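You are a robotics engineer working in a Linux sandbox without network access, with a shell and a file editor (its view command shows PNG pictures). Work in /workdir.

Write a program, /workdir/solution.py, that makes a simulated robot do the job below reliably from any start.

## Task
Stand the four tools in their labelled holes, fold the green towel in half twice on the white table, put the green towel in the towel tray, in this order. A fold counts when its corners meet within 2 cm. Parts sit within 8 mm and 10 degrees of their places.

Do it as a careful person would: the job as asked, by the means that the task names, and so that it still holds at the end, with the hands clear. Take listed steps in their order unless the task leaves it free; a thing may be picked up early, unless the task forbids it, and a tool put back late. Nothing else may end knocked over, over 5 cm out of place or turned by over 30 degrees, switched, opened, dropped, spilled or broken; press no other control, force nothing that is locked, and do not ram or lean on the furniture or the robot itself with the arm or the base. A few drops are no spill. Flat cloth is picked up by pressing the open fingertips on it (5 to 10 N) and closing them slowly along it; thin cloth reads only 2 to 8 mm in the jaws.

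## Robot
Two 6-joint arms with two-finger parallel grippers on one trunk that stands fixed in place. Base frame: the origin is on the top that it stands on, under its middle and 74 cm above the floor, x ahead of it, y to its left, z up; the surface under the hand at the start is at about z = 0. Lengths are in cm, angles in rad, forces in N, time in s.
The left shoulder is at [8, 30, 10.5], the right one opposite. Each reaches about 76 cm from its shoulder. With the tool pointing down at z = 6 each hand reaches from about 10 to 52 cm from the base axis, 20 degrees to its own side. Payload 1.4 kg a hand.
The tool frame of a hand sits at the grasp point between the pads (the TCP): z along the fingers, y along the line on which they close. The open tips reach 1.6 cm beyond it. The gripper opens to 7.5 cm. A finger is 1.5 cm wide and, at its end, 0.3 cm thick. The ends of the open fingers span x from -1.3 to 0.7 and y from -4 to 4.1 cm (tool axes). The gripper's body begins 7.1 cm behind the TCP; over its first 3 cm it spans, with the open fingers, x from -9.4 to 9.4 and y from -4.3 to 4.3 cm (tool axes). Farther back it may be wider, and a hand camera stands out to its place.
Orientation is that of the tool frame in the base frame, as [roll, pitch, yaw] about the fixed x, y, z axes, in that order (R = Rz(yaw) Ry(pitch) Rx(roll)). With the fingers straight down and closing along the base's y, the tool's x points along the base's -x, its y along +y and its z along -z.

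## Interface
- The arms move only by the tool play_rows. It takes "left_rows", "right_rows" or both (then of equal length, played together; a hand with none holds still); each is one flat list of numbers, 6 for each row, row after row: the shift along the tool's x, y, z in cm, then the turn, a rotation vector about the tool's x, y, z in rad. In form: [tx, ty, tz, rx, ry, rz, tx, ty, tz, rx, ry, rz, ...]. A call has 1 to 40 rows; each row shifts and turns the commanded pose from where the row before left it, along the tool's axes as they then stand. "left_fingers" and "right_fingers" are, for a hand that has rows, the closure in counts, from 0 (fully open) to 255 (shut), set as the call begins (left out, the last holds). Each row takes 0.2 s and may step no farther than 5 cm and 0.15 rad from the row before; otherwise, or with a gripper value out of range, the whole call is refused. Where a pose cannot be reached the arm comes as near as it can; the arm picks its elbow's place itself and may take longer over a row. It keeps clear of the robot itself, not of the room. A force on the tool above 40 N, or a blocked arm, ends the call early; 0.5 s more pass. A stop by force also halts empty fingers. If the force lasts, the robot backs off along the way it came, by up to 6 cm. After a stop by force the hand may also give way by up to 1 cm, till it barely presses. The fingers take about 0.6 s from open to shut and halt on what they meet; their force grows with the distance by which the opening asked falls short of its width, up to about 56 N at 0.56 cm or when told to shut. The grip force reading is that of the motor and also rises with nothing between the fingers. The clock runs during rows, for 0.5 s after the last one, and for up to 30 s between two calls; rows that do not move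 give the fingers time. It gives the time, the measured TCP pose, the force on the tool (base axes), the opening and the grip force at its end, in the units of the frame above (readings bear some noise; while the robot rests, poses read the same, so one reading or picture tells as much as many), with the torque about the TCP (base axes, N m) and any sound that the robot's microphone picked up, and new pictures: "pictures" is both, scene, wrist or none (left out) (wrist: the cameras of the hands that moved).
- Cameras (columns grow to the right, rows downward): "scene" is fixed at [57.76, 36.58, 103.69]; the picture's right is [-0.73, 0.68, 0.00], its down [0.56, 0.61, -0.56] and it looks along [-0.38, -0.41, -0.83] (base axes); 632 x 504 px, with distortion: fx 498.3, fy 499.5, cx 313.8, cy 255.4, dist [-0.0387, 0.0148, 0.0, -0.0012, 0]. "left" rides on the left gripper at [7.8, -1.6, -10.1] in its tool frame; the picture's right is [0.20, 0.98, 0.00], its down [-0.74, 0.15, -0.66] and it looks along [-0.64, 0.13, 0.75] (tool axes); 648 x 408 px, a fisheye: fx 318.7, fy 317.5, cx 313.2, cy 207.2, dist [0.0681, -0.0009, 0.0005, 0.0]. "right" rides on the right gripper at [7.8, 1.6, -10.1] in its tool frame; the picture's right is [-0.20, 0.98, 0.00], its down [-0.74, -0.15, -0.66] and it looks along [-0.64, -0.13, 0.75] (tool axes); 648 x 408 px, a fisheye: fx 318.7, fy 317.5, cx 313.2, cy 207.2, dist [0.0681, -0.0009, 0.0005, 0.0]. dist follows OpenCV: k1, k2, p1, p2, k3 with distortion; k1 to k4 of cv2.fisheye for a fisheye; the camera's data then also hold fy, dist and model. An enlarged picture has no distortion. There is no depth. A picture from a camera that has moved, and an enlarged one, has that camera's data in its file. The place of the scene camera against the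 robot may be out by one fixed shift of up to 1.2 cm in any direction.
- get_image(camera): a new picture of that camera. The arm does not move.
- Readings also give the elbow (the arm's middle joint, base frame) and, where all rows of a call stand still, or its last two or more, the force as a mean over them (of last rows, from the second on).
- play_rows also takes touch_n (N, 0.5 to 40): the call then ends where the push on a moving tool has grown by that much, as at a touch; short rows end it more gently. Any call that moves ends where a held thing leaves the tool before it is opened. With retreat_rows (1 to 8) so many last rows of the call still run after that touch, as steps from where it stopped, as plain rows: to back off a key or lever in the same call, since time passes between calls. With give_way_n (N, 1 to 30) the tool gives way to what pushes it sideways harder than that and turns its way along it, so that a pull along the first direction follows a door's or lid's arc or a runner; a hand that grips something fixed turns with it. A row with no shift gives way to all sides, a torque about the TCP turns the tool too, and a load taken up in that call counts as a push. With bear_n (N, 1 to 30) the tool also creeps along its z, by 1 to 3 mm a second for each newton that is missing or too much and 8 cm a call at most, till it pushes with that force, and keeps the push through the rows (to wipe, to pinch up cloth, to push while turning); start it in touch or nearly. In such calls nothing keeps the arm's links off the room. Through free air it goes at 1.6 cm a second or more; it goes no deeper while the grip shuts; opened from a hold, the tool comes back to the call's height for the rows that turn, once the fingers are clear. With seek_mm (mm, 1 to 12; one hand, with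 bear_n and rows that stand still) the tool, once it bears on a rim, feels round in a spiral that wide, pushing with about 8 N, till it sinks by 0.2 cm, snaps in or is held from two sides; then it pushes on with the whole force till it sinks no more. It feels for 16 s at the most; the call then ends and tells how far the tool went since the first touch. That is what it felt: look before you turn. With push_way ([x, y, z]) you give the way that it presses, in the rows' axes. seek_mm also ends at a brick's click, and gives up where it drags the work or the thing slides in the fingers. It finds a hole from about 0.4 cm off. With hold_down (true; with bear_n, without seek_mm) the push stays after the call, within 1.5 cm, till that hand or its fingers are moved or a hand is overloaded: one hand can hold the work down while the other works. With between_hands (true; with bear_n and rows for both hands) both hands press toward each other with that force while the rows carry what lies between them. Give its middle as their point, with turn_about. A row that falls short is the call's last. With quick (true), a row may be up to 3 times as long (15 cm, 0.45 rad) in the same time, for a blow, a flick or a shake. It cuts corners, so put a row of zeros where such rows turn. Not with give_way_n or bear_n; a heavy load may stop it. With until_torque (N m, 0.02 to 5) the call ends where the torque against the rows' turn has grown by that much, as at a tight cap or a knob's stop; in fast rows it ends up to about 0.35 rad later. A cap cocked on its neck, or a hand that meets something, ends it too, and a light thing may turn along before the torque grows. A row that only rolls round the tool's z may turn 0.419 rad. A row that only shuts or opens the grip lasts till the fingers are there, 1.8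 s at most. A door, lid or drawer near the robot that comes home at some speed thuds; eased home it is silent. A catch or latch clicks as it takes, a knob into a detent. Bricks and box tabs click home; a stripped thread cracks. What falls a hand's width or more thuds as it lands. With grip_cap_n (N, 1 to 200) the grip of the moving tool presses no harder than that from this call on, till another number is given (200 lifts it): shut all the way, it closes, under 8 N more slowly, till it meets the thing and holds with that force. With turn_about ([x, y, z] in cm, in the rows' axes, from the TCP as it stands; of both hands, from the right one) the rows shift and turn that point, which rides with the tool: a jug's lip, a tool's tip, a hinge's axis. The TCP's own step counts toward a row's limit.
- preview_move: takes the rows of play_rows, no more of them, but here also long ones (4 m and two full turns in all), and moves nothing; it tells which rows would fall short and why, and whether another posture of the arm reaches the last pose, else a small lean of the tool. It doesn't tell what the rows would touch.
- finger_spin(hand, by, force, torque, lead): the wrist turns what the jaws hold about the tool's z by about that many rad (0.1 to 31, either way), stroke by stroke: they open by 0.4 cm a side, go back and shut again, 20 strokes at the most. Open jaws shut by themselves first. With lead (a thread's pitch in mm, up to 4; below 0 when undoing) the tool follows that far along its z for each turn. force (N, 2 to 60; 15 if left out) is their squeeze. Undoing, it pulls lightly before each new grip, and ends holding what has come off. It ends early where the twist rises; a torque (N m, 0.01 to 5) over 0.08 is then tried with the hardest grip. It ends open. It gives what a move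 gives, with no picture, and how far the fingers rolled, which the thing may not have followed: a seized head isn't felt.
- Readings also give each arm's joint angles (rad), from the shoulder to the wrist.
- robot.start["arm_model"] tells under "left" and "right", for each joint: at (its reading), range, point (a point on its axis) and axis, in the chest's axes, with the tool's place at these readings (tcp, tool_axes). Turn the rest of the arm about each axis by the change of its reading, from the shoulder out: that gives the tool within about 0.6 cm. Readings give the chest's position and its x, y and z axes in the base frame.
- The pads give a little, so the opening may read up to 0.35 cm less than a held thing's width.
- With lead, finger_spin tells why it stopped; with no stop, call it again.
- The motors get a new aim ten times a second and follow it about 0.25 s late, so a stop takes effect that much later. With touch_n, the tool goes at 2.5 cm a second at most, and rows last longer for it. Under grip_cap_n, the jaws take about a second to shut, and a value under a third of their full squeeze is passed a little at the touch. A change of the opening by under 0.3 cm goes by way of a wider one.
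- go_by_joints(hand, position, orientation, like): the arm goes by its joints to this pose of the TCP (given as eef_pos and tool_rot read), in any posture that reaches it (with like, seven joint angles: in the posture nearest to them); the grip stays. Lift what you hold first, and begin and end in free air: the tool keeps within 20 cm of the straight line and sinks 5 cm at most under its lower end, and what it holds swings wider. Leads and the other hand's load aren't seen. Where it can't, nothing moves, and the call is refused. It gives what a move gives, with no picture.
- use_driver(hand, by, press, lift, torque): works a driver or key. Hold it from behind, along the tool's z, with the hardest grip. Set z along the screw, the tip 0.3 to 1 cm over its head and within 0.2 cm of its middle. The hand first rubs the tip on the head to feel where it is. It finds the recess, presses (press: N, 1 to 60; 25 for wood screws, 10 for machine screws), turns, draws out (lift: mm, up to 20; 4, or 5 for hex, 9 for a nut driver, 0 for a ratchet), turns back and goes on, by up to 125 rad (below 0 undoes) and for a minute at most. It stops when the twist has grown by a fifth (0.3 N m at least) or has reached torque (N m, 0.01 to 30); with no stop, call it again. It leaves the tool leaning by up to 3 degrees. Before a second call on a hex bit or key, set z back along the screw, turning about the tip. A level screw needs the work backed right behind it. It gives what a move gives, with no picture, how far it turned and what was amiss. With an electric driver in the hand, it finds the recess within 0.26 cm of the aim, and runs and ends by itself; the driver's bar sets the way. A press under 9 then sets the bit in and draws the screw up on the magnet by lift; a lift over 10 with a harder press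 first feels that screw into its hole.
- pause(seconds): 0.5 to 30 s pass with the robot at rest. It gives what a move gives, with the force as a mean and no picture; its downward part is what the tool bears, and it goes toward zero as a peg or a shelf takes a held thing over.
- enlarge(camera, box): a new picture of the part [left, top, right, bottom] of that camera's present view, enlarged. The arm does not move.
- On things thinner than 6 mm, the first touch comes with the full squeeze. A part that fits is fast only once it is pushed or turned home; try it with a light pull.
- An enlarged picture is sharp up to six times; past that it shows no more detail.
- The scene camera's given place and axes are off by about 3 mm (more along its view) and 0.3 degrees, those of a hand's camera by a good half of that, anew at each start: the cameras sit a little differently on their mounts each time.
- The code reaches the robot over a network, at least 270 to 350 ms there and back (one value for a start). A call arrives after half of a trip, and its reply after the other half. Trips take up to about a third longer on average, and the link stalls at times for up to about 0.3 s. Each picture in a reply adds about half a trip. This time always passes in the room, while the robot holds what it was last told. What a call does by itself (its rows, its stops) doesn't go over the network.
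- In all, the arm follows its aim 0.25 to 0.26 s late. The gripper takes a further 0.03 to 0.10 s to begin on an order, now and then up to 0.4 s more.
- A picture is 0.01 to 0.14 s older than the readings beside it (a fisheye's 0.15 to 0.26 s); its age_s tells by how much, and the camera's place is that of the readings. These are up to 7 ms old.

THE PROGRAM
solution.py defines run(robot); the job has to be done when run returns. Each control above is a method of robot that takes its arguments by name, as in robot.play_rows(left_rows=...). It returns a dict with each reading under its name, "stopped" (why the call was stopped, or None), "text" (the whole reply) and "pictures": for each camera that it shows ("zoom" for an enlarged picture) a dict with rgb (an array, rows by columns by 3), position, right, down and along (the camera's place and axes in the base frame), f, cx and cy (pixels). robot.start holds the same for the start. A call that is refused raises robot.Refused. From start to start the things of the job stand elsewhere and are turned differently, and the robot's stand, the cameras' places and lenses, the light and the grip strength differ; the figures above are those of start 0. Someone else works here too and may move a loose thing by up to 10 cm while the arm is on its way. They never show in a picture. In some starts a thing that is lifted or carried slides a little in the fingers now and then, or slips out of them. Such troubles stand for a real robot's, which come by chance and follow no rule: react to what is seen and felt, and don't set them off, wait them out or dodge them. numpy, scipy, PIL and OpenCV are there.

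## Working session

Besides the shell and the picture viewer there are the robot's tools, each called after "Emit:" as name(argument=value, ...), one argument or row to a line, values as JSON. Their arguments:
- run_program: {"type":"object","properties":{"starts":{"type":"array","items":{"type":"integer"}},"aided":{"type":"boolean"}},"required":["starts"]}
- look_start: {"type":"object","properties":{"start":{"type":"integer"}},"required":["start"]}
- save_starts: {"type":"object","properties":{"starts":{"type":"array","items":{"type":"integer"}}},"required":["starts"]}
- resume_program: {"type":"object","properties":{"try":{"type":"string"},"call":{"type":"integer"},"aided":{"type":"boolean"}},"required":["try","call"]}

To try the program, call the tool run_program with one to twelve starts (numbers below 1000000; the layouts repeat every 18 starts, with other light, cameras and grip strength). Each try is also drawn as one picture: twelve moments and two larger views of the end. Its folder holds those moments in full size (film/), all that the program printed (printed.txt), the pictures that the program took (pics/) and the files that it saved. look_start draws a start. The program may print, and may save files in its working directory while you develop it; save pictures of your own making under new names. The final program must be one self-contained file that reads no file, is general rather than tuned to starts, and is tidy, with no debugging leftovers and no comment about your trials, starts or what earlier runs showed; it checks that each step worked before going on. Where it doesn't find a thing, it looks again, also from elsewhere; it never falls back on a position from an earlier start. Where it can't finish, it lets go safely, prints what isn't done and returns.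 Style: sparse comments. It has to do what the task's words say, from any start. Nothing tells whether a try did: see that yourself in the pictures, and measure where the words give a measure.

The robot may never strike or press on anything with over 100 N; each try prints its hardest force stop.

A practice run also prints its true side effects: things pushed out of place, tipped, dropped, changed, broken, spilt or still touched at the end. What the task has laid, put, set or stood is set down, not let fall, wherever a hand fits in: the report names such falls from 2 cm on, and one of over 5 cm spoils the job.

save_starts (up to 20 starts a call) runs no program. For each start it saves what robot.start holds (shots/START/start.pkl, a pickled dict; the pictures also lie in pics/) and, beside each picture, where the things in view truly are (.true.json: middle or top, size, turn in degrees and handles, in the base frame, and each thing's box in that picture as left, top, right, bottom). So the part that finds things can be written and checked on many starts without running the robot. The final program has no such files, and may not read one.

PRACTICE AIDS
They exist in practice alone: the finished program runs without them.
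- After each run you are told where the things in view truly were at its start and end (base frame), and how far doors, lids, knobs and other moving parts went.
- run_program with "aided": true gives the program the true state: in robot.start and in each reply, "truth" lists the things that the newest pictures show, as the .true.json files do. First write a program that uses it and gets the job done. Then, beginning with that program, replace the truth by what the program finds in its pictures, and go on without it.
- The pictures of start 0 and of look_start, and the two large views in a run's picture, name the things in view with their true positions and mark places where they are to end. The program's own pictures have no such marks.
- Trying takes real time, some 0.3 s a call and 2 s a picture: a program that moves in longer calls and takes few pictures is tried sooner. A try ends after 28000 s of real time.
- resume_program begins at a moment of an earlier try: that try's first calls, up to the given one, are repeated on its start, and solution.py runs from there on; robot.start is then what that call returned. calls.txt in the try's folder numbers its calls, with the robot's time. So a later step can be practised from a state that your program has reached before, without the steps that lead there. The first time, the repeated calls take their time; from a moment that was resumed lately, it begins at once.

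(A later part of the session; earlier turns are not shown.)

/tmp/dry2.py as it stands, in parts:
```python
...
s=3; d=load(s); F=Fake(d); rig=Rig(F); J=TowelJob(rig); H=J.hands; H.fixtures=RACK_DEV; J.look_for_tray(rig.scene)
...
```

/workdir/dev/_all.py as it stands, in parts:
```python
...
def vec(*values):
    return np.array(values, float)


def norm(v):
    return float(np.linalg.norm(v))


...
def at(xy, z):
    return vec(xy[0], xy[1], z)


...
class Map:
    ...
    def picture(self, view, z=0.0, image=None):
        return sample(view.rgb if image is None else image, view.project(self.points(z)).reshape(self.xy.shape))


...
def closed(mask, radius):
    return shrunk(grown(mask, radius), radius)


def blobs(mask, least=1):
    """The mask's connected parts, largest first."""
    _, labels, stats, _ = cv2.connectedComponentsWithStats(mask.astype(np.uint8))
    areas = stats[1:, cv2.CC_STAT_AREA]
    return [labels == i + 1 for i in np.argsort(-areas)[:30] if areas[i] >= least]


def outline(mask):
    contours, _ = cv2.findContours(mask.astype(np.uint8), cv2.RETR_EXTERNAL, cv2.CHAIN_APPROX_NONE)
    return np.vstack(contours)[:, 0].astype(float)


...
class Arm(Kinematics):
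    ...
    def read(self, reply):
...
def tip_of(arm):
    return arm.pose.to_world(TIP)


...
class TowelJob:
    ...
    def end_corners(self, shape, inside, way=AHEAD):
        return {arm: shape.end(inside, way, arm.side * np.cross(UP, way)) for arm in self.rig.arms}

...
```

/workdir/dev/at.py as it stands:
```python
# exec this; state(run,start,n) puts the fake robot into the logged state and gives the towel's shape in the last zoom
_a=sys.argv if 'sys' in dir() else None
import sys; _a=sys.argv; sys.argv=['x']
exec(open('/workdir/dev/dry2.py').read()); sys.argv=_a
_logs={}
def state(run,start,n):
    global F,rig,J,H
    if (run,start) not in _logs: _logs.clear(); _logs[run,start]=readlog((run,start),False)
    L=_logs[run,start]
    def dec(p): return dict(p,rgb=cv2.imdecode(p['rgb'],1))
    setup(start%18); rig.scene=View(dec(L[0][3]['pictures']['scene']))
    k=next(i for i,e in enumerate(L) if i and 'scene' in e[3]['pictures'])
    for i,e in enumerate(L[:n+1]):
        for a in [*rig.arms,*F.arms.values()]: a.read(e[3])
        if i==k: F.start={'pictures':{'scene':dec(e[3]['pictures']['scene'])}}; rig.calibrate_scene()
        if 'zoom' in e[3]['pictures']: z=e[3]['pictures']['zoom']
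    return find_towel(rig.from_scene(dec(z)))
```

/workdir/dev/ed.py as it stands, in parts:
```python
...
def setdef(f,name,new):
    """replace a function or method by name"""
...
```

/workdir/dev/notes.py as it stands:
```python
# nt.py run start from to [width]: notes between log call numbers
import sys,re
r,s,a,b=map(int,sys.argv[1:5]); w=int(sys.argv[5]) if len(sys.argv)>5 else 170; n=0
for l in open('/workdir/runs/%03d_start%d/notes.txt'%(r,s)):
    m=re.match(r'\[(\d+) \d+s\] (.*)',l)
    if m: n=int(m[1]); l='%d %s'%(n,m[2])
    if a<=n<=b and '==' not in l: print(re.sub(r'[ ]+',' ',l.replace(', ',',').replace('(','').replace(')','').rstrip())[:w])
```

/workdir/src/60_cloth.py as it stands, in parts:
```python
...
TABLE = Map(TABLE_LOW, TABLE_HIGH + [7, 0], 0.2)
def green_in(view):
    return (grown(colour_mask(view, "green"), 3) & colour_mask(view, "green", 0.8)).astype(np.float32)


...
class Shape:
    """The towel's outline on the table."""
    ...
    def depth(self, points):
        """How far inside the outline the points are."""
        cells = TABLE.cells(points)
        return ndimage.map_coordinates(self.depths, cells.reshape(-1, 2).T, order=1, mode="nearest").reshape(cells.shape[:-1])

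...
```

View /workdir/v/m.png

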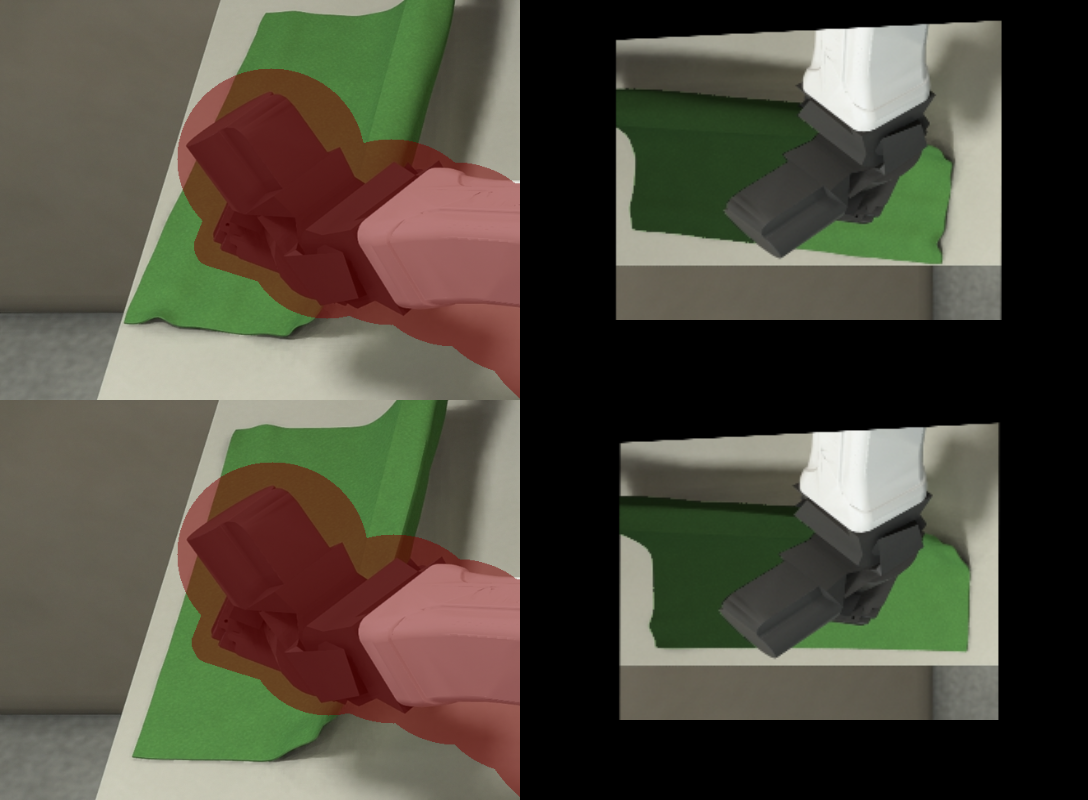

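```bash
cd /workdir && cat src/12_colour.py | sed -n 1,64p; cat dev/ed.py; sed -n 60,95p src/10_camera.py
```

```text
# Hue from, hue to (degrees) and least saturation.
COLOURS = {"red": (-14, 11, 0.5), "orange": (13, 31, 0.5), "green": (78, 138, 0.28), "teal": (158, 198, 0.4),
           "blue": (205, 250, 0.16), "purple": (256, 300, 0.25)}


def balanced(rgb):
    """The picture without its colour cast, judged by its bright, pale pixels."""
    pixels = rgb[::4, ::4].reshape(-1, 3).astype(np.float32)
    top, low = pixels.max(1), pixels.min(1)
    pale = pixels[(top < 250) & (top > 70) & (low > 0.68 * top) & (pixels[:, 2] < 1.12 * pixels[:, 1])]
    white = np.median(pale[pale.sum(1) >= np.median(pale.sum(1))], 0) if len(pale) > 200 else np.ones(3)
    return (rgb * (white.mean() / white / 255)).astype(np.float32)


def hsv_of(view):
    if view.hsv is None:
        view.hsv = cv2.split(cv2.cvtColor(cv2.GaussianBlur(balanced(view.rgb), (0, 0), 0.6), cv2.COLOR_RGB2HSV))
    return view.hsv


def colour_mask(view, colour, strictness=1.0):
    hue, saturation, value = hsv_of(view)
    low, high, least = COLOURS[colour]
    slack = 20 * (1 - strictness)
    mask = (hue - low + slack) % 360 < high - low + 2 * slack
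    return opened(mask & (saturation > least * strictness) & (saturation * value > 0.045 * strictness), 1)


def disc(radius):
    return cv2.getStructuringElement(cv2.MORPH_ELLIPSE, (2 * int(radius) + 1,) * 2)


def grown(mask, radius):
    return cv2.dilate(mask.astype(np.uint8), disc(radius)) > 0


def shrunk(mask, radius):
    return cv2.erode(mask.astype(np.uint8), disc(radius)) > 0


def opened(mask, radius):
    return grown(shrunk(mask, radius), radius)


def closed(mask, radius):
    return shrunk(grown(mask, radius), radius)


def blobs(mask, least=1):
    """The mask's connected parts, largest first."""
    _, labels, stats, _ = cv2.connectedComponentsWithStats(mask.astype(np.uint8))
    areas = stats[1:, cv2.CC_STAT_AREA]
    return [labels == i + 1 for i in np.argsort(-areas)[:30] if areas[i] >= least]


def outline(mask):
    contours, _ = cv2.findContours(mask.astype(np.uint8), cv2.RETR_EXTERNAL, cv2.CHAIN_APPROX_NONE)
    return np.vstack(contours)[:, 0].astype(float)


def pixels_of(mask):
    return np.argwhere(mask)[:, ::-1].astype(float)


def sub(f,*pairs):
    p='/workdir/src/'+f; s=open(p).read()
    for a,b in zip(pairs[::2],pairs[1::2]):
        assert s.count(a)==1,(s.count(a),a)
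        s=s.replace(a,b)
    open(p,'w').write(s)
def setdef(f,name,new):
    """replace a function or method by name"""
    import re
    p='/workdir/src/'+f; L=open(p).read().split('\n')
    idx=[i for i,l in enumerate(L) if re.match(r'\s*(def|class) '+name+r'\b',l)]; assert len(idx)==1,(name,idx)
    i=idx[0]; ind=len(L[i])-len(L[i].lstrip()); j=i+1
    while j<len(L) and (not L[j].strip() or len(L[j])-len(L[j].lstrip())>ind): j+=1
    while not L[j-1].strip(): j-=1
    if not new.strip():
        while not L[i-1].strip() and i>0: i-=1
    L[i:j]=new.strip('\n').split('\n') if new.strip() else []
    open(p,'w').write('\n'.join(L))
        return np.all((pixels >= margin) & (pixels <= self.size - 1 - margin), -1)

    def hides(self, points):
        return sample((~self.blind).astype(np.float32), self.project(points)) < 0.5

    def covered_by(self, points):
        mask = np.zeros(self.rgb.shape[:2], np.uint8)
        hull = cv2.convexHull(np.round(np.clip(self.project(points), -5000, 5000)).astype(np.int32))
        return cv2.fillConvexPoly(mask, hull, 1) > 0


class Map:
    """A level grid over the table; rows run along x, columns along y."""

    def __init__(self, low, high, cell):
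        self.low, self.cell = np.asarray(low, float)[:2], cell
        axes = [np.arange(self.low[i], high[i], cell) for i in (0, 1)]
        self.xy = np.stack(np.meshgrid(*axes, indexing="ij"), -1)

    def points(self, z=0.0):
        return np.c_[self.xy.reshape(-1, 2), np.full(self.xy[..., 0].size, z)]

    def cells(self, xy):
        return (np.asarray(xy, float)[..., :2] - self.low) / self.cell

    def picture(self, view, z=0.0, image=None):
        return sample(view.rgb if image is None else image, view.project(self.points(z)).reshape(self.xy.shape))


def sample(image, pixels):
    pixels = np.asarray(pixels, np.float32)
    if pixels.ndim == 2:
        return sample(image, pixels[None])[0]
    return cv2.remap(image, pixels, None, cv2.INTER_LINEAR)
```

```bash
cd /workdir && cp -r src dev/src_068 && python3 - <<'E'
exec(open('/workdir/dev/ed.py').read())
setdef('60_cloth.py','find_towel','''
def find_towel(view):
    """The largest patch of green on the table, continued where an arm hides what lies between two patches."""
    found = blobs(closed(TABLE.picture(view, 0.2, green_in(view)) > 0.5, 1), 30 / TABLE.cell ** 2)
    if not found:
        return None
    green, hidden = np.any(found, 0), TABLE.picture(view, 0.2, view.blind.astype(np.float32)) > 0.5
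    between = cv2.fillConvexPoly(np.zeros(green.shape, np.uint8), cv2.convexHull(outline(green).astype(np.int32)), 1) > 0
    return Shape(view, ndimage.binary_fill_holes(blobs(green | hidden & between)[0]))
''')
E
cat > dev/c3.py <<'E'
# stats of lower halves
exec(open('/workdir/dev/at.py').read())
import re,io,contextlib
out=[]
for d in sorted(glob.glob('/workdir/runs/06[78]_*')):
    run,start=int(d.split('/')[-1][:3]),int(d.split('start')[1])
    for l in open(d+'/notes.txt'):
        m=re.match(r'\[(\d+) \d+s\] lower \[',l)
        if not m: continue
        n=int(m[1])
        with contextlib.redirect_stdout(io.StringIO()): s=state(run,start,n)
        L=_logs[run,start]; c=np.array(tr(L[n][3])['green towel']['own_corners'])
        y=(tip_of(rig.left)+tip_of(rig.right))[1]/2; inside=vec(40,y,0)
        cs=list(J.end_corners(s,inside).values())
        errs=[c[np.argmin(np.linalg.norm(c-k.pos,axis=1))]-k.pos for k in cs]
        print(run,start,n,'W' if y<-12 else 's','x %.1f %.1f'%(cs[0].pos[0],cs[1].pos[0]),'w %.1f'%norm(cs[0].pos-cs[1].pos),'dy %.1f'%((cs[0].pos+cs[1].pos)[1]/2-y),'depth',np.round([s.depth(k.pos) for k in cs],2),'sq',np.round([k.rot[:,0]@k.rot[:,1] for k in cs],2)*0 if 0 else '', 'err',np.round(errs,1).tolist())
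E
python3 dev/c3.py
```

```text
67 60 238 W x 45.9 45.2 w 39.2 dy -0.2 depth [-0.19 -0.2 ] sq  err [[-2.9, -0.4, 0.1], [-2.9, 0.3, 0.1]]
67 61 223 W x 44.8 45.0 w 39.3 dy -0.8 depth [-0.28 -0.16] sq  err [[-3.0, -0.3, 0.1], [-2.9, 0.1, 0.1]]
67 62 217 W x 47.2 45.6 w 39.5 dy -0.1 depth [-0.18 -0.31] sq  err [[0.1, -0.1, 0.1], [0.3, -0.0, 0.1]]
67 62 311 W x 45.3 49.2 w 28.0 dy -1.5 depth [ 0.02 -0.25] sq  err [[-1.5, 10.9, 0.1], [0.0, -0.4, 0.1]]
67 68 215 W x 50.7 45.3 w 29.9 dy 0.0 depth [-0.42  0.46] sq  err [[-0.3, 0.0, 1.0], [-1.2, -9.0, 0.1]]
67 69 230 W x 49.5 45.0 w 27.6 dy 1.8 depth [-0.2   0.08] sq  err [[-0.1, 0.1, 0.1], [-1.7, -11.2, 0.1]]
67 70 412 W x 44.6 41.7 w 39.6 dy -1.5 depth [-0.2  -0.22] sq  err [[-5.9, 0.4, 0.3], [-5.8, 0.6, 0.1]]
67 71 235 W x 48.7 48.8 w 40.0 dy 1.4 depth [-0.15 -0.67] sq  err [[0.0, -0.3, 0.1], [-0.0, 0.2, 0.1]]
68 72 356 W x 49.7 47.6 w 38.8 dy -0.3 depth [-0.44 -0.22] sq  err [[0.1, -0.3, 0.7], [0.1, -0.5, 0.1]]
68 72 359 W x 50.0 47.8 w 39.0 dy -0.3 depth [-0.38 -0.21] sq  err [[0.0, -0.3, 0.7], [0.1, -0.5, 0.1]]
68 72 437 W x 48.3 48.1 w 39.2 dy 0.5 depth [-0.11 -0.27] sq  err [[0.2, -0.3, 0.3], [0.1, -0.3, 0.1]]
68 72 526 s x 46.2 45.4 w 14.6 dy -1.9 depth [-0.1  -0.14] sq  err [[-0.9, -14.8, 0.1], [-0.1, -0.2, 0.1]]
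68 72 530 s x 46.6 46.0 w 14.8 dy -1.4 depth [-0.21 -0.22] sq  err [[-0.7, -14.9, 0.1], [-0.1, -0.1, 0.1]]
68 73 402 W x 43.9 46.8 w 35.4 dy -1.0 depth [-0.18 -0.19] sq  err [[-2.7, 2.2, 0.6], [-2.8, -0.4, 0.1]]
68 73 405 W x 50.6 51.5 w 38.8 dy 1.3 depth [-0.04 -0.53] sq  err [[-0.1, -0.1, 0.1], [-0.3, -0.1, 0.7]]
68 73 486 W x 51.2 50.1 w 39.5 dy -0.1 depth [-0.33 -0.31] sq  err [[-0.5, -0.2, 0.0], [-0.3, -0.1, 0.1]]
68 73 489 W x 53.9 54.0 w 38.9 dy 0.9 depth [-0.03 -0.61] sq  err [[-2.3, -0.2, -2.4], [-2.5, -0.9, -2.7]]
68 73 546 W x 49.9 49.7 w 39.1 dy 0.6 depth [-0.17 -0.25] sq  err [[-0.2, -0.1, 0.1], [-0.1, -0.2, 0.4]]
68 73 549 W x 52.7 51.5 w 39.4 dy 0.7 depth [-0.38 -0.39] sq  err [[-1.5, -0.2, -1.1], [-0.4, -0.2, 0.4]]
68 73 588 W x 50.2 49.1 w 39.6 dy -0.3 depth [-0.38 -0.34] sq  err [[-0.5, -0.2, 0.1], [-0.2, -0.0, 0.1]]
68 73 591 W x 48.1 45.2 w 38.9 dy 0.4 depth [-0.33 -0.13] sq  err [[-0.3, -0.2, 0.1], [-0.3, -0.9, 0.1]]
68 74 300 W x 50.0 46.4 w 30.7 dy 1.1 depth [-0.11 -0.  ] sq  err [[0.1, -0.1, 0.1], [-0.7, -8.4, 0.1]]
68 74 303 W x 50.7 47.6 w 28.0 dy 2.2 depth [-0.17 -0.03] sq  err [[0.1, 0.0, 0.0], [-1.3, -11.1, 0.1]]
68 74 384 W x 48.4 47.8 w 39.6 dy 0.1 depth [-0.21 -0.77] sq  err [[0.3, -0.5, 0.1], [0.2, 0.2, 0.1]]
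68 74 387 W x 48.4 48.5 w 39.7 dy 0.5 depth [-0.2  -0.28] sq  err [[0.4, -0.5, 0.1], [-0.0, 0.1, 0.5]]
68 74 467 W x 50.2 46.1 w 38.6 dy -3.1 depth [-0.32 -0.14] sq  err [[-0.2, -0.2, 0.1], [0.4, -0.4, 0.1]]
68 74 470 W x 50.9 47.2 w 32.4 dy -0.0 depth [-0.34 -0.  ] sq  err [[-0.2, -0.2, 0.0], [-0.3, -6.7, 0.1]]
68 74 550 W x 47.9 47.4 w 39.7 dy 0.3 depth [-0.35 -0.16] sq  err [[0.3, -0.7, 0.1], [0.2, 0.2, 0.6]]
68 74 553 W x 48.0 48.0 w 39.7 dy 0.5 depth [-0.29 -0.16] sq  err [[0.3, -0.6, 0.1], [0.1, 0.2, 0.7]]
68 76 261 W x 47.7 48.5 w 39.4 dy 1.6 depth [-0.31 -0.35] sq  err [[0.1, -0.4, 0.1], [0.1, 0.0, 0.1]]
68 76 348 s x 48.0 47.6 w 14.9 dy -0.9 depth [-0.19 -0.38] sq  err [[-0.3, -14.7, 0.4], [-0.3, -0.2, 0.1]]
68 78 243 W x 49.4 49.7 w 39.2 dy 0.5 depth [-0.29 -0.33] sq  err [[-0.4, -0.1, 0.1], [-0.4, -0.2, 0.1]]
68 78 246 W x 52.4 53.5 w 39.3 dy 0.3 depth [-0.43 -0.37] sq  err [[-1.9, -0.1, -2.7], [-1.4, -0.3, -2.0]]
68 78 589 W x 47.5 46.1 w 39.1 dy -1.3 depth [-0.02 -0.2 ] sq  err [[-0.0, 0.0, 0.1], [-0.2, -0.1, 0.3]]
68 78 592 W x 48.6 46.5 w 39.3 dy -1.5 depth [-0.16 -0.14] sq  err [[0.0, -0.1, 0.1], [-0.2, -0.1, 0.2]]
68 79 193 W x 48.9 47.5 w 39.1 dy -0.9 depth [-0.22 -0.21] sq  err [[-0.3, 0.2, 0.1], [-0.2, 0.0, 0.7]]
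68 79 299 s x 46.0 45.7 w 14.9 dy 1.7 depth [-0.25 -0.27] sq  err [[-0.5, -14.3, 0.3], [-0.4, 0.1, 0.1]]
68 80 227 W x 49.7 49.7 w 38.8 dy 0.2 depth [-0.04 -0.12] sq  err [[-0.1, 0.2, 0.1], [-0.1, -0.2, 0.1]]
68 80 230 W x 50.6 50.1 w 39.1 dy -0.2 depth [-0.01 -0.16] sq  err [[-0.1, 0.1, 0.1], [-0.1, -0.2, 0.1]]
68 80 309 W x 50.3 48.6 w 39.3 dy -0.9 depth [-0.21 -0.38] sq  err [[-0.1, -0.2, 0.1], [-0.1, 0.2, 0.1]]
68 80 312 W x 50.8 48.8 w 39.4 dy -1.1 depth [-0.25 -0.41] sq  err [[-0.2, -0.3, 0.1], [-0.2, 0.2, 0.1]]
68 80 517 W x 49.1 48.0 w 39.2 dy -0.5 depth [-0.07 -0.34] sq  err [[-0.1, 0.1, 0.1], [-0.0, 0.3, 0.5]]
68 80 608 s x 47.1 46.1 w 14.7 dy -1.0 depth [-0.34 -0.21] sq  err [[-1.2, -14.6, 0.1], [-0.2, 0.0, 0.1]]
68 82 256 W x 45.0 44.0 w 39.4 dy -0.5 depth [-0.26 -0.23] sq  err [[-4.5, -0.1, 0.1], [-4.4, 0.2, 0.2]]
68 82 259 W x 49.3 48.5 w 39.5 dy -0.6 depth [-0.33 -0.32] sq  err [[-0.3, -0.2, 0.2], [-0.2, 0.1, 0.1]]
68 82 316 W x 48.4 48.9 w 39.3 dy 0.7 depth [-0.12 -0.38] sq  err [[0.0, 0.1, 0.1], [-0.1, 0.2, 0.1]]
68 82 424 s x 51.8 48.2 w 12.3 dy 5.6 depth [-3.13 -0.01] sq  err [[-2.1, -11.7, 0.1], [1.5, 0.0, 0.1]]
68 82 428 s x 52.1 47.7 w 13.1 dy 4.1 depth [-2.76 -0.03] sq  err [[-2.5, -11.0, 0.1], [1.9, 1.3, 0.1]]
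```

```bash
cd /workdir && python3 dev/notes.py 68 72 496 552 230 | grep -v "match\|lag"; echo; python3 dev/notes.py 68 82 330 340 230;  python3 dev/notes.py 68 82 392 424 230 | grep -v "lag"
```

```text
496 end [51.11 0.61 0. ] [ 53.01 -13.52 0. ] [52.06 -6.46 0.01] [[13.7,-14.7,0.1],[14.0,-14.8,0.2],[52.9,-13.7,-0.4],[52.9,-13.0,-1.0]]
503 felt left 0.104 0.1 [51.16 0.96 -0.2 ]
512 felt right 0.007 0.1 [ 51.44 -15.14 -0.29]
518 around [[51.2,-3.1,-0.3],[51.3,-11.1,-0.8]] [[13.7,-14.7,0.1],[14.0,-14.8,0.2],[53.2,-13.3,-0.4],[52.9,-13.0,-1.1]]
520 gripped [0.22,0.25] [[ 0.4,-3.9, 0.1],[-1.29, 2.56, 0.01]] 7.666
522 clamped [[51.5,-3.3,-0.2],[51.7,-11.0,-0.3]] [[14.9,-14.8,0.1],[15.3,-15.0,0.2],[53.6,-12.5,0.9],[53.2,-11.9,0.3]]
523 hanging [] [[54.6,-16.1,1.1],[53.5,-16.0,1.4],[54.1,-11.1,40.1],[54.7,-10.5,39.7]]
525 drawn in [] [[45.3,-15.6,0.3],[45.3,-15.5,0.1],[23.7,-11.6,18.1],[23.7,-10.9,17.4]]
526 332 [[18.2,-11.9],36,[25.0,-16.1],133,[45.1,-15.2],93,[45.9,-0.8],90,[24.7,-0.9],79] [[45.3,-15.6,0.3],[45.3,-15.5,0.1],[23.7,-11.6,18.1],[23.7,-10.9,17.4]],0.34,18.1
526 lower [[46.12,-0.75, 0. ],[ 45.41,-15.32, 0. ]] [[-0.48,-2.18, 0.1 ],[-2.88,-2.93, 0.01]]
527 hanging [] [[55.3,-15.7,0.6],[53.6,-16.0,0.8],[54.1,-11.3,39.5],[54.7,-10.7,39.2]]
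529 drawn in [] [[45.9,-15.3,0.3],[45.9,-15.2,0.1],[24.0,-11.7,17.9],[23.9,-11.1,17.2]]
530 339 [[18.2,-11.9],34,[25.2,-16.2],131,[45.8,-14.8],96,[46.2,-0.5],92,[24.9,-0.9],78] [[45.9,-15.3,0.3],[45.9,-15.2,0.1],[24.0,-11.7,17.9],[23.9,-11.1,17.2]],0.34,17.9
530 lower [[46.56,-0.31, 0. ],[ 45.95,-15.11, 0. ]] [[-0.04,-1.65, 0.1 ],[-2.34,-2.56, 0.01]]
535 low [[46.7,-4.6,1.5],[44.4,-12.3,1.4]] [[46.0,-15.3,0.3],[45.9,-15.3,0.1],[46.2,-13.7,2.7],[45.8,-13.0,2.0]]
540 opened [[46.9,-1.1,6.6],[44.3,-15.6,6.8]] [[46.0,-15.3,0.3],[45.9,-15.2,0.1],[46.2,-15.7,1.5],[46.0,-13.7,0.8]]
543 patting [[46.9,-4.1,1.5],[44.8,-12.9,1.1]] [[46.3,-15.1,0.2],[46.2,-15.1,0.1],[46.2,-15.7,0.9],[46.3,-13.6,0.5]]
546 patted [[46.7,-3.9,6.0],[44.6,-13.0,6.1]] [[46.2,-15.2,0.3],[46.1,-15.2,0.1],[46.3,-15.7,0.4],[46.3,-13.7,0.6]]
550 300 [[27.5,-15.2],86,[46.1,-15.3],106,[46.3,-0.4],114,[28.1,-0.3],101] [[46.2,-15.2,0.3],[46.1,-15.2,0.1],[46.3,-15.7,0.4],[46.3,-13.7,0.6]],0.26,2.0
STOPPED
END rel [[-0.0,-0.2,-0.0],[-0.1,-0.2,-0.2],[0.1,-0.8,0.1],[0.1,1.2,0.2]] max 2.0 2.0 real time 2000 cpu 53

332 patted [[48.5,0.3,6.1],[48.5,-36.2,5.5]] [[48.2,-37.5,0.7],[48.6,-37.4,0.1],[48.7,1.9,0.1],[48.6,1.5,0.4]]
336 593 [[34.1,-37.5],95,[48.5,-37.2],103,[48.5,1.7],93,[34.1,1.9],88] [[48.2,-37.5,0.7],[48.6,-37.4,0.1],[48.7,1.9,0.1],[48.6,1.5,0.4]],0.53,1.2
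336 strip? [15. 39.6 0. ] 0.999 [ 0.4, 0.1,-0.6],[ 0.1, 0.4,-0.3],[ 0.4,39. ,-0.3],'max 39.4 39.4'
339 match [-0.4 0.2] 0.979
340 match [ 0.4 -0.7] 0.952
394 end [52.04 1. 0. ] [ 51.01 -13.74 0. ] [51.53 -6.37 -0.05] [[11.9,-11.1,0.6],[11.9,-11.7,0.1],[50.8,-13.8,0.1],[50.3,-13.7,0.4]]
398 match [ 0.1 -0.1] 0.972
401 felt left 0.115 0.1 [51.39 2.76 -0.18]
407 match [-0.8 -0.3] 0.957
410 felt right -0.429 0.1 [ 51.8 -15.76 -0.73]
416 around [[51.4,-1.3,-0.1],[51.7,-11.7,-1.0]] [[11.9,-11.1,0.6],[11.9,-11.7,0.1],[50.8,-13.8,0.1],[50.3,-13.7,0.4]]
418 gripped [0.22,0.2] [[-0.17,-2.68, 0.12],[ 0.94, 2.34,-0.43]] 9.726
420 clamped [[51.9,-1.7,0.2],[52.0,-11.4,-0.4]] [[12.6,-11.0,0.6],[12.6,-11.5,0.1],[51.3,-12.7,1.0],[51.0,-12.7,1.2]]
421 hanging [] [[49.0,-5.7,0.1],[55.9,-10.3,0.0],[52.5,-12.0,39.2],[52.9,-7.2,28.3]]
423 drawn in [] [[49.7,-6.4,0.1],[47.7,-12.9,0.1],[21.0,-12.0,17.6],[16.8,-6.6,7.2]]
424 444 [[21.3,-10.6],92,[47.7,-12.6],87,[50.0,-5.1],123,[48.5,4.4],113,[25.2,5.6],96] [[49.7,-6.4,0.1],[47.7,-12.9,0.1],[21.0,-12.0,17.6],[17.2,-6.4,7.0]],0.43,18.0
424 lower [[49.58, 5.16, 0. ],[ 47.22,-13.02, 0. ]] [[2.41,3.69,0.12],[ 1.15, 0.33,-0.43]]
```

```bash
cd /workdir && python3 dev/notes.py 68 78 256 305 200 | grep -v "lag\|match\|shoved"; echo; python3 dev/notes.py 68 80 322 410 200 | grep -v "lag\|match\|shoved"; echo; grep -h "around \[\[" runs/06[78]_*/notes.txt | grep -v "around \[\[[0-9.,-]*\]\]" | awk 'length>110' | wc -l
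```

```text
256 911 [[31.3,-37.9],95,[53.1,-37.3],101,[52.3,1.1],100,[30.3,1.3],98] [[37.6,-37.3,0.4],[51.9,-38.1,-2.1],[51.0,1.3,-2.6],[36.3,1.4,0.3]],0.72,1.9
256 end [52.47 1.6 0. ] [ 53.52 -38.09 0. ] [ 52.99 -18.25 0.03] [[37.6,-37.3,0.4],[51.9,-38.1,-2.1],[51.0,1.3,-2.6],[36.3,1.4,0.3]]
274 end [52.61 1.11 0. ] [ 52.44 -38.22 0. ] [ 52.53 -18.55 -0. ] [[36.5,-37.2,0.4],[51.7,-38.4,-0.7],[51.0,0.7,-2.6],[36.4,1.3,0.3]]
281 felt left -0.052 0.1 [51.48 2.93 -0.35]
290 felt right 0.186 0.45 [ 51.1 -40.76 -0.11]
296 around [[51.4,-1.1,-0.5],[51.1,-36.8,-0.2]] [[36.5,-37.2,0.4],[51.7,-38.4,-0.7],[51.0,0.7,-2.6],[36.4,1.3,0.3]]
298 gripped [0.0,0.17] [[-1.18,-2.31,-0.05],[-1.25, 1.61, 0.19]] 35.413
300 clamped [[51.4,-1.2,-0.9],[51.2,-36.6,0.1]] [[36.5,-37.2,0.4],[51.5,-37.2,1.0],[50.6,0.8,-2.5],[36.4,1.3,0.3]]
Trying again: the left hand does not hold the towel

322 812 [[29.3,-38.6],85,[48.2,-39.1],95,[50.5,-0.4],96,[30.2,1.1],93] [[37.8,0.9,1.9],[50.6,-0.3,0.1],[48.4,-39.2,0.1],[39.7,-37.4,0.4]],0.69,2.1
322 end [50.72 -0.07 0. ] [ 48.57 -39.35 0. ] [ 49.64 -19.71 -0.05] [[37.8,0.9,1.9],[50.6,-0.3,0.1],[48.4,-39.2,0.1],[39.7,-37.4,0.4]]
340 end [52.5 1.26 0. ] [ 50.95 -38.6 0. ] [ 51.73 -18.67 -0.04] [[39.4,1.7,1.8],[52.0,1.0,-0.4],[50.7,-38.4,0.1],[41.9,-36.6,0.3]]
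361 end [52.55 1.39 0. ] [ 51.04 -38.43 0. ] [ 51.8 -18.52 -0.04] [[39.4,1.7,1.5],[51.9,1.0,-0.4],[50.7,-38.4,0.1],[42.0,-36.6,0.3]]
382 end [52.66 1.19 0. ] [ 50.96 -38.52 0. ] [ 51.81 -18.66 -0.04] [[39.7,1.6,1.3],[52.0,0.8,-0.4],[50.8,-38.4,0.1],[42.0,-36.6,0.3]]
389 felt left -0.028 0.1 [51.32 2.53 -0.33]
398 felt right 0.361 0.45 [ 51.33 -41.07 0.06]
404 around [[51.3,-1.6,-0.4],[51.3,-36.9,0.0]] [[39.7,1.6,1.3],[52.0,0.8,-0.4],[50.8,-38.4,0.1],[42.0,-36.6,0.3]]
406 gripped [0.15,0.0] [[-1.21,-2.82,-0.03],[0.35,1.68,0.36]] 35.213
408 clamped [[51.4,-1.6,-0.4],[51.3,-36.8,-0.2]] [[39.7,1.6,1.3],[52.1,0.2,0.8],[50.6,-38.5,0.0],[42.6,-36.8,0.3]]
Trying again: the right hand does not hold the towel

104
```

```bash
cd /workdir && cat > dev/c4.py <<'E'
import glob,re,sys,numpy as np
F=r'-?\d+\.?\d*'
for d in sorted(glob.glob('/workdir/runs/%s_*'%sys.argv[1])):
    seq=[]
    def flush(x=''):
        if seq: print(d.split('start')[1],' '.join(seq),x); seq.clear()
    for l in open(d+'/notes.txt'):
        t=l.split('] ',1)[-1]
        if t.startswith('=='): flush(); st=t.split()[1][-4:]
        if t.startswith('end '):
            v=[float(x) for x in re.findall(F,t)[:9]]
            if not seq: seq.append(st)
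            seq.append('(%.1f %.1f y%.1f a%.2f)'%(v[0]-50,v[3]-50,v[7],v[8]))
        if t.startswith('lag') and seq: seq.append('l'+','.join('%.1f'%float(x) for x in re.findall(F,t)[::3]))
        if t.startswith('gripped') and seq: flush(t[8:21])
    flush()
E
python3 dev/c4.py 068
```

```text
72 once (-6.2 -5.5 y-17.7 a0.02) l0.9,2.8 l-0.1,-0.2 (1.9 1.9 y-18.5 a-0.00) [0.18, 0.16] 
72 once (-0.1 -2.2 y-18.8 a-0.05) l0.8,2.7 l-0.1,-0.3 (1.4 1.5 y-18.5 a0.00) l0.6,0.6 l0.5,0.5 l0.0,0.5 l0.0,0.4 (1.9 1.4 y-18.5 a-0.01) [0.19, 0.16] 
72 wice (-5.1 -0.3 y-3.9 a0.07) l2.1 l0.1 (1.1 3.0 y-6.5 a0.01) [0.22, 0.25] 
73 once (-14.9 -5.0 y-15.3 a0.25) 
73 once (-14.9 -5.0 y-15.3 a0.25) 
73 once (-14.9 -5.0 y-15.3 a0.25) 
73 once (-14.9 -5.0 y-15.3 a0.25) 
73 once (-12.2 -5.0 y-14.0 a0.19) l0.8,2.4 l-0.0,-0.0 (2.4 2.0 y-18.6 a-0.01) [0.15, 0.17] 
73 once (0.3 1.6 y-17.0 a0.03) l0.8,0.8 l0.1,0.7 l-0.0,0.5 l-0.0,0.4 (2.7 1.3 y-18.6 a-0.04) l-0.3,0.6 l-0.2,0.5 l-0.2,0.5 l-0.1,0.4 (2.7 1.4 y-18.6 a-0.03) [0.16, 0.2] [
73 once (4.0 4.1 y-17.8 a0.00) l-1.3,-0.8 l-0.0,0.1 (2.7 1.6 y-18.8 a-0.03) [0.17, 0.13] 
73 once (2.5 1.5 y-17.8 a-0.02) [0.16, 0.16] 
74 once (-8.0 -4.9 y-18.2 a0.08) l1.2,2.2 l-0.0,-0.1 (1.5 1.5 y-18.6 a0.00) l0.4,0.6 l0.3,0.5 l0.3,0.4 l0.2,0.4 (1.8 1.4 y-18.5 a-0.01) [0.16, 0.19] 
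74 once (0.8 -4.3 y-21.6 a-0.13) l0.7,2.4 l-0.1,-0.1 (1.4 1.0 y-18.9 a-0.01) l0.5,0.9 l0.4,0.7 l0.2,0.5 l0.1,0.3 (1.5 1.3 y-18.7 a-0.01) [0.18, 0.25] 
74 once (-1.9 -1.5 y-17.9 a0.01) l1.3,2.3 l-0.0,-0.1 (1.5 1.4 y-18.7 a-0.00) l0.4,0.6 l0.4,0.5 l0.3,0.4 l0.1,0.3 (1.6 1.7 y-18.6 a0.00) [0.19, 0.3] [
74 once (0.8 -3.7 y-21.9 a-0.12) l0.7,2.0 l-0.2,0.1 (1.6 1.0 y-18.5 a-0.01) l0.6,0.8 l0.3,0.7 l0.1,0.6 l0.0,0.3 (1.5 1.3 y-18.6 a-0.01) [0.2, 0.16] [
76 once (-9.2 -4.7 y-18.3 a0.11) l1.1,2.5 l-0.1,-0.2 (1.4 1.6 y-18.5 a0.01) l0.5,0.5 l0.3,0.5 l0.2,0.4 l0.1,0.4 (1.5 1.6 y-18.5 a0.00) [0.18, 0.14] 
76 wice (-1.1 -0.9 y-6.2 a0.00) l2.3 l-0.1 (1.6 2.2 y-5.6 a0.03) [0.27, 0.26] 
76 away (-2.1 -1.7 y-6.3 a0.03) l2.3 l-0.1 (1.8 1.4 y-5.9 a-0.03) l0.4 l0.3 l0.3 (1.6 1.5 y-5.8 a-0.02) [0.39, 0.32] 
78 once (-11.0 -4.0 y-16.3 a0.18) l0.8,2.6 l-0.1,-0.2 (2.5 1.9 y-18.6 a-0.02) [0.17, 0.19] 
78 once (2.5 3.5 y-18.2 a0.03) l-0.6,-0.9 l-0.5,-0.1 l-0.1,0.1 (2.6 2.4 y-18.6 a-0.00) [0.0, 0.17] [
78 once (-5.6 -7.8 y-18.5 a-0.06) l1.0,2.6 l-0.1,-0.3 l-0.1,-0.3 l-0.1,-0.2 (1.4 2.2 y-18.4 a0.02) l0.3,0.1 l0.3,0.1 (1.6 2.4 y-18.4 a0.02) [0.17, 0.19] 
79 once (-33.7 -2.8 y-10.4 a0.89) l0.7,2.2 l-0.1,-0.0 (-0.2 2.5 y-18.2 a0.07) l1.0,0.2 l0.1,0.2 (1.6 2.1 y-18.5 a0.01) [0.18, 0.11] 
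79 wice (-0.7 -0.9 y-6.4 a-0.00) l2.2 l-0.1 (1.7 1.3 y-6.4 a-0.04) l0.3 l0.2 (1.8 1.4 y-6.1 a-0.03) [0.27, 0.25] 
79 away (-3.9 -3.3 y-3.9 a0.00) l2.1 l0.0 (1.5 2.2 y-6.0 a0.01) [0.29, 0.33] 
80 once (-9.4 -5.5 y-18.7 a0.10) l0.7,2.7 l-0.1,-0.2 (2.1 2.1 y-18.5 a0.00) [0.19, 0.17] 
80 once (0.5 0.1 y-18.6 a-0.01) l0.8,1.6 l0.0,0.7 l-0.0,0.0 (2.6 0.6 y-18.9 a-0.05) l-0.2,0.8 l-0.1,0.7 l-0.1,0.6 l-0.1,0.3 (2.7 1.1 y-18.8 a-0.04) [0.13, 0.14] 
80 once (0.7 -1.4 y-19.7 a-0.05) l0.7,2.2 l-0.2,0.2 (2.5 1.0 y-18.7 a-0.04) l-0.0,0.6 l0.1,0.5 l-0.1,0.4 l0.0,0.4 (2.5 1.0 y-18.5 a-0.04) l-0.1,0.5 l-0.0,0.4 l0.0,0.4 l0.0,0.3 (2.7 1.0 y-18.7 a-0.04) [0.15, 0.0] [
80 once (-4.3 -5.7 y-19.9 a-0.04) l0.7,2.5 l-0.1,-0.2 (2.4 2.0 y-18.7 a-0.01) [0.19, 0.16] 
80 wice (-0.8 -0.4 y-5.9 a0.06) l2.3 l-0.0 (1.7 2.0 y-5.2 a0.04) [0.23, 0.23] 
80 away (-3.0 -3.3 y-6.5 a-0.00) l2.4 l0.0 (1.7 0.1 y-6.4 a-0.09) l0.7 l0.5 l0.4 l0.4 (1.5 0.9 y-5.8 a-0.00) l0.7 l0.6 l0.5 l0.4 (1.6 1.5 y-5.8 a0.00) [0.25, 0.38] 
82 once (-3.7 -3.7 y-18.0 a0.00) l1.5,2.4 l-0.1,-0.2 (1.3 2.2 y-18.5 a0.02) l0.3,-0.0 l0.2,-0.0 (1.3 2.0 y-18.5 a0.02) [0.11, 0.16] 
82 once (-0.9 -1.5 y-19.1 a-0.02) l1.4,2.3 l-0.1,-0.2 (1.5 2.3 y-18.9 a0.02) [0.17, 0.17] 
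82 wice (0.1 -1.6 y-7.9 a-0.07) l1.9 l0.1 (2.0 0.3 y-6.7 a-0.06) l0.7 l0.5 l0.4 l0.3 (2.0 1.0 y-6.4 a-0.05) [0.22, 0.2] [
82 away (1.5 -3.2 y-5.2 a-0.15) l1.8 l0.2 (2.5 0.2 y-5.8 a-0.01) 
82 away (2.5 0.3 y-5.8 a-0.01) 
82 away (2.5 0.3 y-5.8 a-0.01) 
82 away (2.5 0.2 y-5.8 a-0.01) l0.6 l0.4 l0.3 l0.3 (2.5 3.7 y-1.1 a-0.01) l-0.7 l-0.1 (1.6 -0.1 y-10.6 a0.01) l0.9 l0.4 l0.2 l0.1 (2.6 0.4 y-6.1 a-0.01) [0.42, 0.16] 
```

```bash
cd /workdir && for a in "79 268 320" "76 318 370" "80 578 630"; do python3 dev/notes.py 68 $a 170 | grep  "end\|gripped\|clamped\|drawn\|lower\|low \|opened\|patted\|pack" | sed 's/, /,/g'; echo; done; grep -h "pack?" runs/06[3-7]_*/notes.txt | cut -c1-170 | sed 's/, /,/g'
```

```text
269 end [51.77 1.11 0. ] [ 51.43 -13.4 0. ] [51.6 -6.14 -0.03] [[11.9,-11.5,0.7],[12.0,-12.1,0.5],[51.3,-12.7,0.1],[50.7,-13.3,0.2]]
293 gripped [0.27,0.25] [[-0.06,-3.62,0.24],[ 0.37,3.01,-0.25]] 7.876
295 clamped [[51.7,-2.5,-0.0],[51.8,-10.4,0.3]] [[14.0,-11.9,0.6],[14.1,-12.4,0.5],[52.2,-11.3,1.3],[51.8,-12.0,1.9]]
298 drawn in [] [[45.3,-11.6,0.1],[45.5,-11.1,0.3],[22.4,-10.6,17.5],[21.8,-11.3,17.9]]
299 lower [[45.96,3.17,0. ],[ 45.63,-11.73,0. ]] [[-1.09,1.69,0.24],[-1. ,1.14,-0.25]]
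304 low [[45.7,-0.8,1.6],[45.9,-8.5,1.2]] [[45.3,-11.6,0.1],[45.5,-11.4,0.3],[46.2,-9.3,2.2],[45.8,-10.0,2.9]]
309 opened [[45.7,2.4,7.0],[45.7,-11.6,6.6]] [[45.3,-11.6,0.1],[45.6,-11.4,0.3],[46.4,-10.1,0.2],[46.3,-10.6,1.1]]
315 patted [[45.9,0.0,6.3],[46.0,-9.4,5.8]] [[45.3,-11.6,0.1],[45.6,-11.4,0.3],[46.4,-10.1,0.1],[46.3,-10.6,0.7]]
319 pack? [20.6 15.4 0. ] 0.984 rel [[-0.6,-0.7,-0.2],[-0.3,-0.5,0.0],[0.5,0.8,-0.2],[0.4,0.3,0.4]] max 1.9 1.9
319 end [46.1 4.03 0. ] [ 46.71 -11.73 0. ] [46.41 -3.85 0. ] [[45.3,-11.6,0.1],[45.6,-11.4,0.3],[46.4,-10.1,0.1],[46.3,-10.6,0.7]]

318 end [51.61 1.65 0. ] [ 52.22 -12.82 0. ] [51.92 -5.58 0.03] [[51.8,-12.9,-0.7],[51.9,-12.9,0.5],[12.8,-13.9,0.4],[12.7,-14.3,0.1]]
342 gripped [0.27,0.26] [[-0.24,-3.67,0.26],[-0.75,2.88,0.12]] 7.914
344 clamped [[51.4,-2.0,0.8],[51.5,-9.9,0.3]] [[52.0,-11.4,1.1],[52.3,-11.6,1.4],[13.8,-14.2,0.3],[13.6,-14.5,0.1]]
347 drawn in [] [[22.7,-11.6,17.8],[22.8,-11.8,18.2],[47.3,-14.7,0.1],[47.7,-14.3,0.4]]
348 lower [[48.04,0.36,0. ],[ 47.65,-14.51,0. ]] [[ 0.8 ,-1. ,0.26],[-0.1 ,-1.68,0.12]]
353 low [[47.5,-3.5,1.7],[46.6,-11.6,1.7]] [[47.1,-12.9,2.6],[47.4,-13.1,2.9],[47.4,-14.8,0.1],[47.8,-14.3,0.4]]
358 opened [[47.6,0.2,6.5],[46.5,-15.0,6.9]] [[47.9,-13.2,0.4],[48.1,-13.3,1.4],[47.9,-13.9,0.1],[48.3,-13.5,0.2]]
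364 patted [[47.5,-2.5,6.5],[46.7,-12.6,6.3]] [[48.0,-13.2,0.4],[48.2,-13.3,0.7],[47.9,-13.9,0.1],[48.3,-13.5,0.2]]
368 pack? [20.05 15.26 0. ] 0.984 rel [[-0.1,0.3,0.0],[0.1,0.2,0.3],[-0.2,-0.4,-0.2],[0.2,-0.0,-0.2]] max 0.7 0.9
368 end [47.87 1.22 0. ] [ 48.31 -13.79 0. ] [48.09 -6.28 0.03] [[48.0,-13.2,0.4],[48.2,-13.3,0.7],[47.9,-13.9,0.1],[48.3,-13.5,0.2]]

578 end [51.68 2.06 0. ] [ 52.05 -12.45 0. ] [51.86 -5.2 0.04] [[51.7,-11.9,0.2],[52.0,-12.5,0.0],[13.2,-14.1,0.4],[13.2,-13.5,0.7]]
602 gripped [0.23,0.23] [[-0.1 ,-3.3 ,-0.03],[-0.58,2.94,0.34]] 8.266
604 clamped [[51.6,-1.2,0.2],[51.5,-9.5,0.7]] [[52.1,-10.9,1.4],[52.2,-11.3,1.6],[13.3,-13.9,0.3],[13.2,-13.3,0.6]]
607 drawn in [] [[22.7,-12.0,17.4],[22.8,-12.3,17.6],[45.8,-14.3,0.5],[45.9,-14.3,0.1]]
608 lower [[47.11,0.29,0. ],[ 46.1 ,-14.38,0. ]] [[ 0.02,-0.98,-0.03],[-1.48,-1.4 ,0.34]]
613 low [[46.8,-2.9,1.2],[45.3,-11.5,1.9]] [[46.0,-12.9,2.8],[46.1,-13.2,2.9],[45.9,-14.3,0.7],[46.0,-14.3,0.1]]
618 opened [[46.8,0.7,6.4],[45.3,-15.0,6.9]] [[46.1,-13.6,1.8],[46.5,-13.5,0.9],[46.2,-14.0,0.6],[46.2,-13.9,0.1]]
624 patted [[46.9,-2.0,6.1],[45.5,-12.2,6.5]] [[46.4,-13.6,0.6],[46.8,-13.6,0.4],[46.4,-13.9,0.3],[46.5,-13.8,0.1]]
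628 pack? [20.41 14.87 0. ] 1.004 rel [[-0.1,0.1,0.2],[0.3,0.1,0.0],[-0.1,-0.2,-0.1],[-0.0,-0.1,-0.2]] max 0.5 0.5
628 end [47.04 1.02 0. ] [ 46.69 -13.99 0. ] [46.87 -6.49 -0. ] [[46.4,-13.6,0.6],[46.8,-13.6,0.4],[46.4,-13.9,0.3],[46.5,-13.8,0.1]]

[226 502s] pack? [14.79 20.2   0.  ] 0.946 rel [[-0.4,2.0,1.1],[-0.5,-0.2,0.3],[1.0,-0.3,-0.5],[0.1,-1.4,-1.0]] max 3.4 4.0
[259 537s] pack? [15.33 20.29  0.  ] 0.957 rel [[-1.8,0.6,1.1],[-0.5,0.4,0.9],[2.1,-0.1,-0.9],[0.3,-0.8,-1.2]] max 4.0 4.4
[296 641s] pack? [14.95 19.8   0.  ] 0.905 rel [[-0.3,-0.4,1.8],[1.0,-0.9,0.5],[0.3,1.6,-1.2],[-0.9,-0.4,-1.2]] max 2.7 3.7
[277 563s] pack? [16.1  20.63  0.  ] 0.877 rel [[-2.8,0.1,0.3],[-1.9,0.9,1.2],[2.5,-0.1,-0.8],[2.1,-0.9,-0.8]] max 5.3 5.4
[265 556s] pack? [15.7  19.68  0.  ] 0.96 rel [[0.9,-0.8,-1.4],[0.3,-0.9,-0.9],[-0.1,0.1,0.7],[-1.2,1.5,1.6]] max 3.0 4.3
[299 593s] pack? [17.16 20.29  0.  ] 0.929 rel [[1.1,0.1,0.2],[1.0,-0.5,0.4],[-1.3,0.0,-0.3],[-0.9,0.3,-0.4]] max 2.4 2.5
[249 526s] pack? [15.09 21.7   0.  ] 0.938 rel [[-1.1,0.8,0.9],[-1.3,-1.5,0.3],[1.5,0.7,-0.5],[0.9,0.1,-0.6]] max 3.6 3.6
[271 559s] pack? [14.87 20.25  0.  ] 0.985 rel [[0.0,1.9,1.7],[0.2,-0.4,-0.3],[-0.3,-0.8,-0.6],[0.0,-0.8,-0.8]] max 2.6 3.6
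[74 823s] pack? [20.09 15.52  0.  ] 0.979 rel [[-0.5,0.2,0.0],[-0.5,-0.0,-0.6],[0.8,-0.6,1.2],[0.1,0.5,-0.6]] max 1.5 2.3
```

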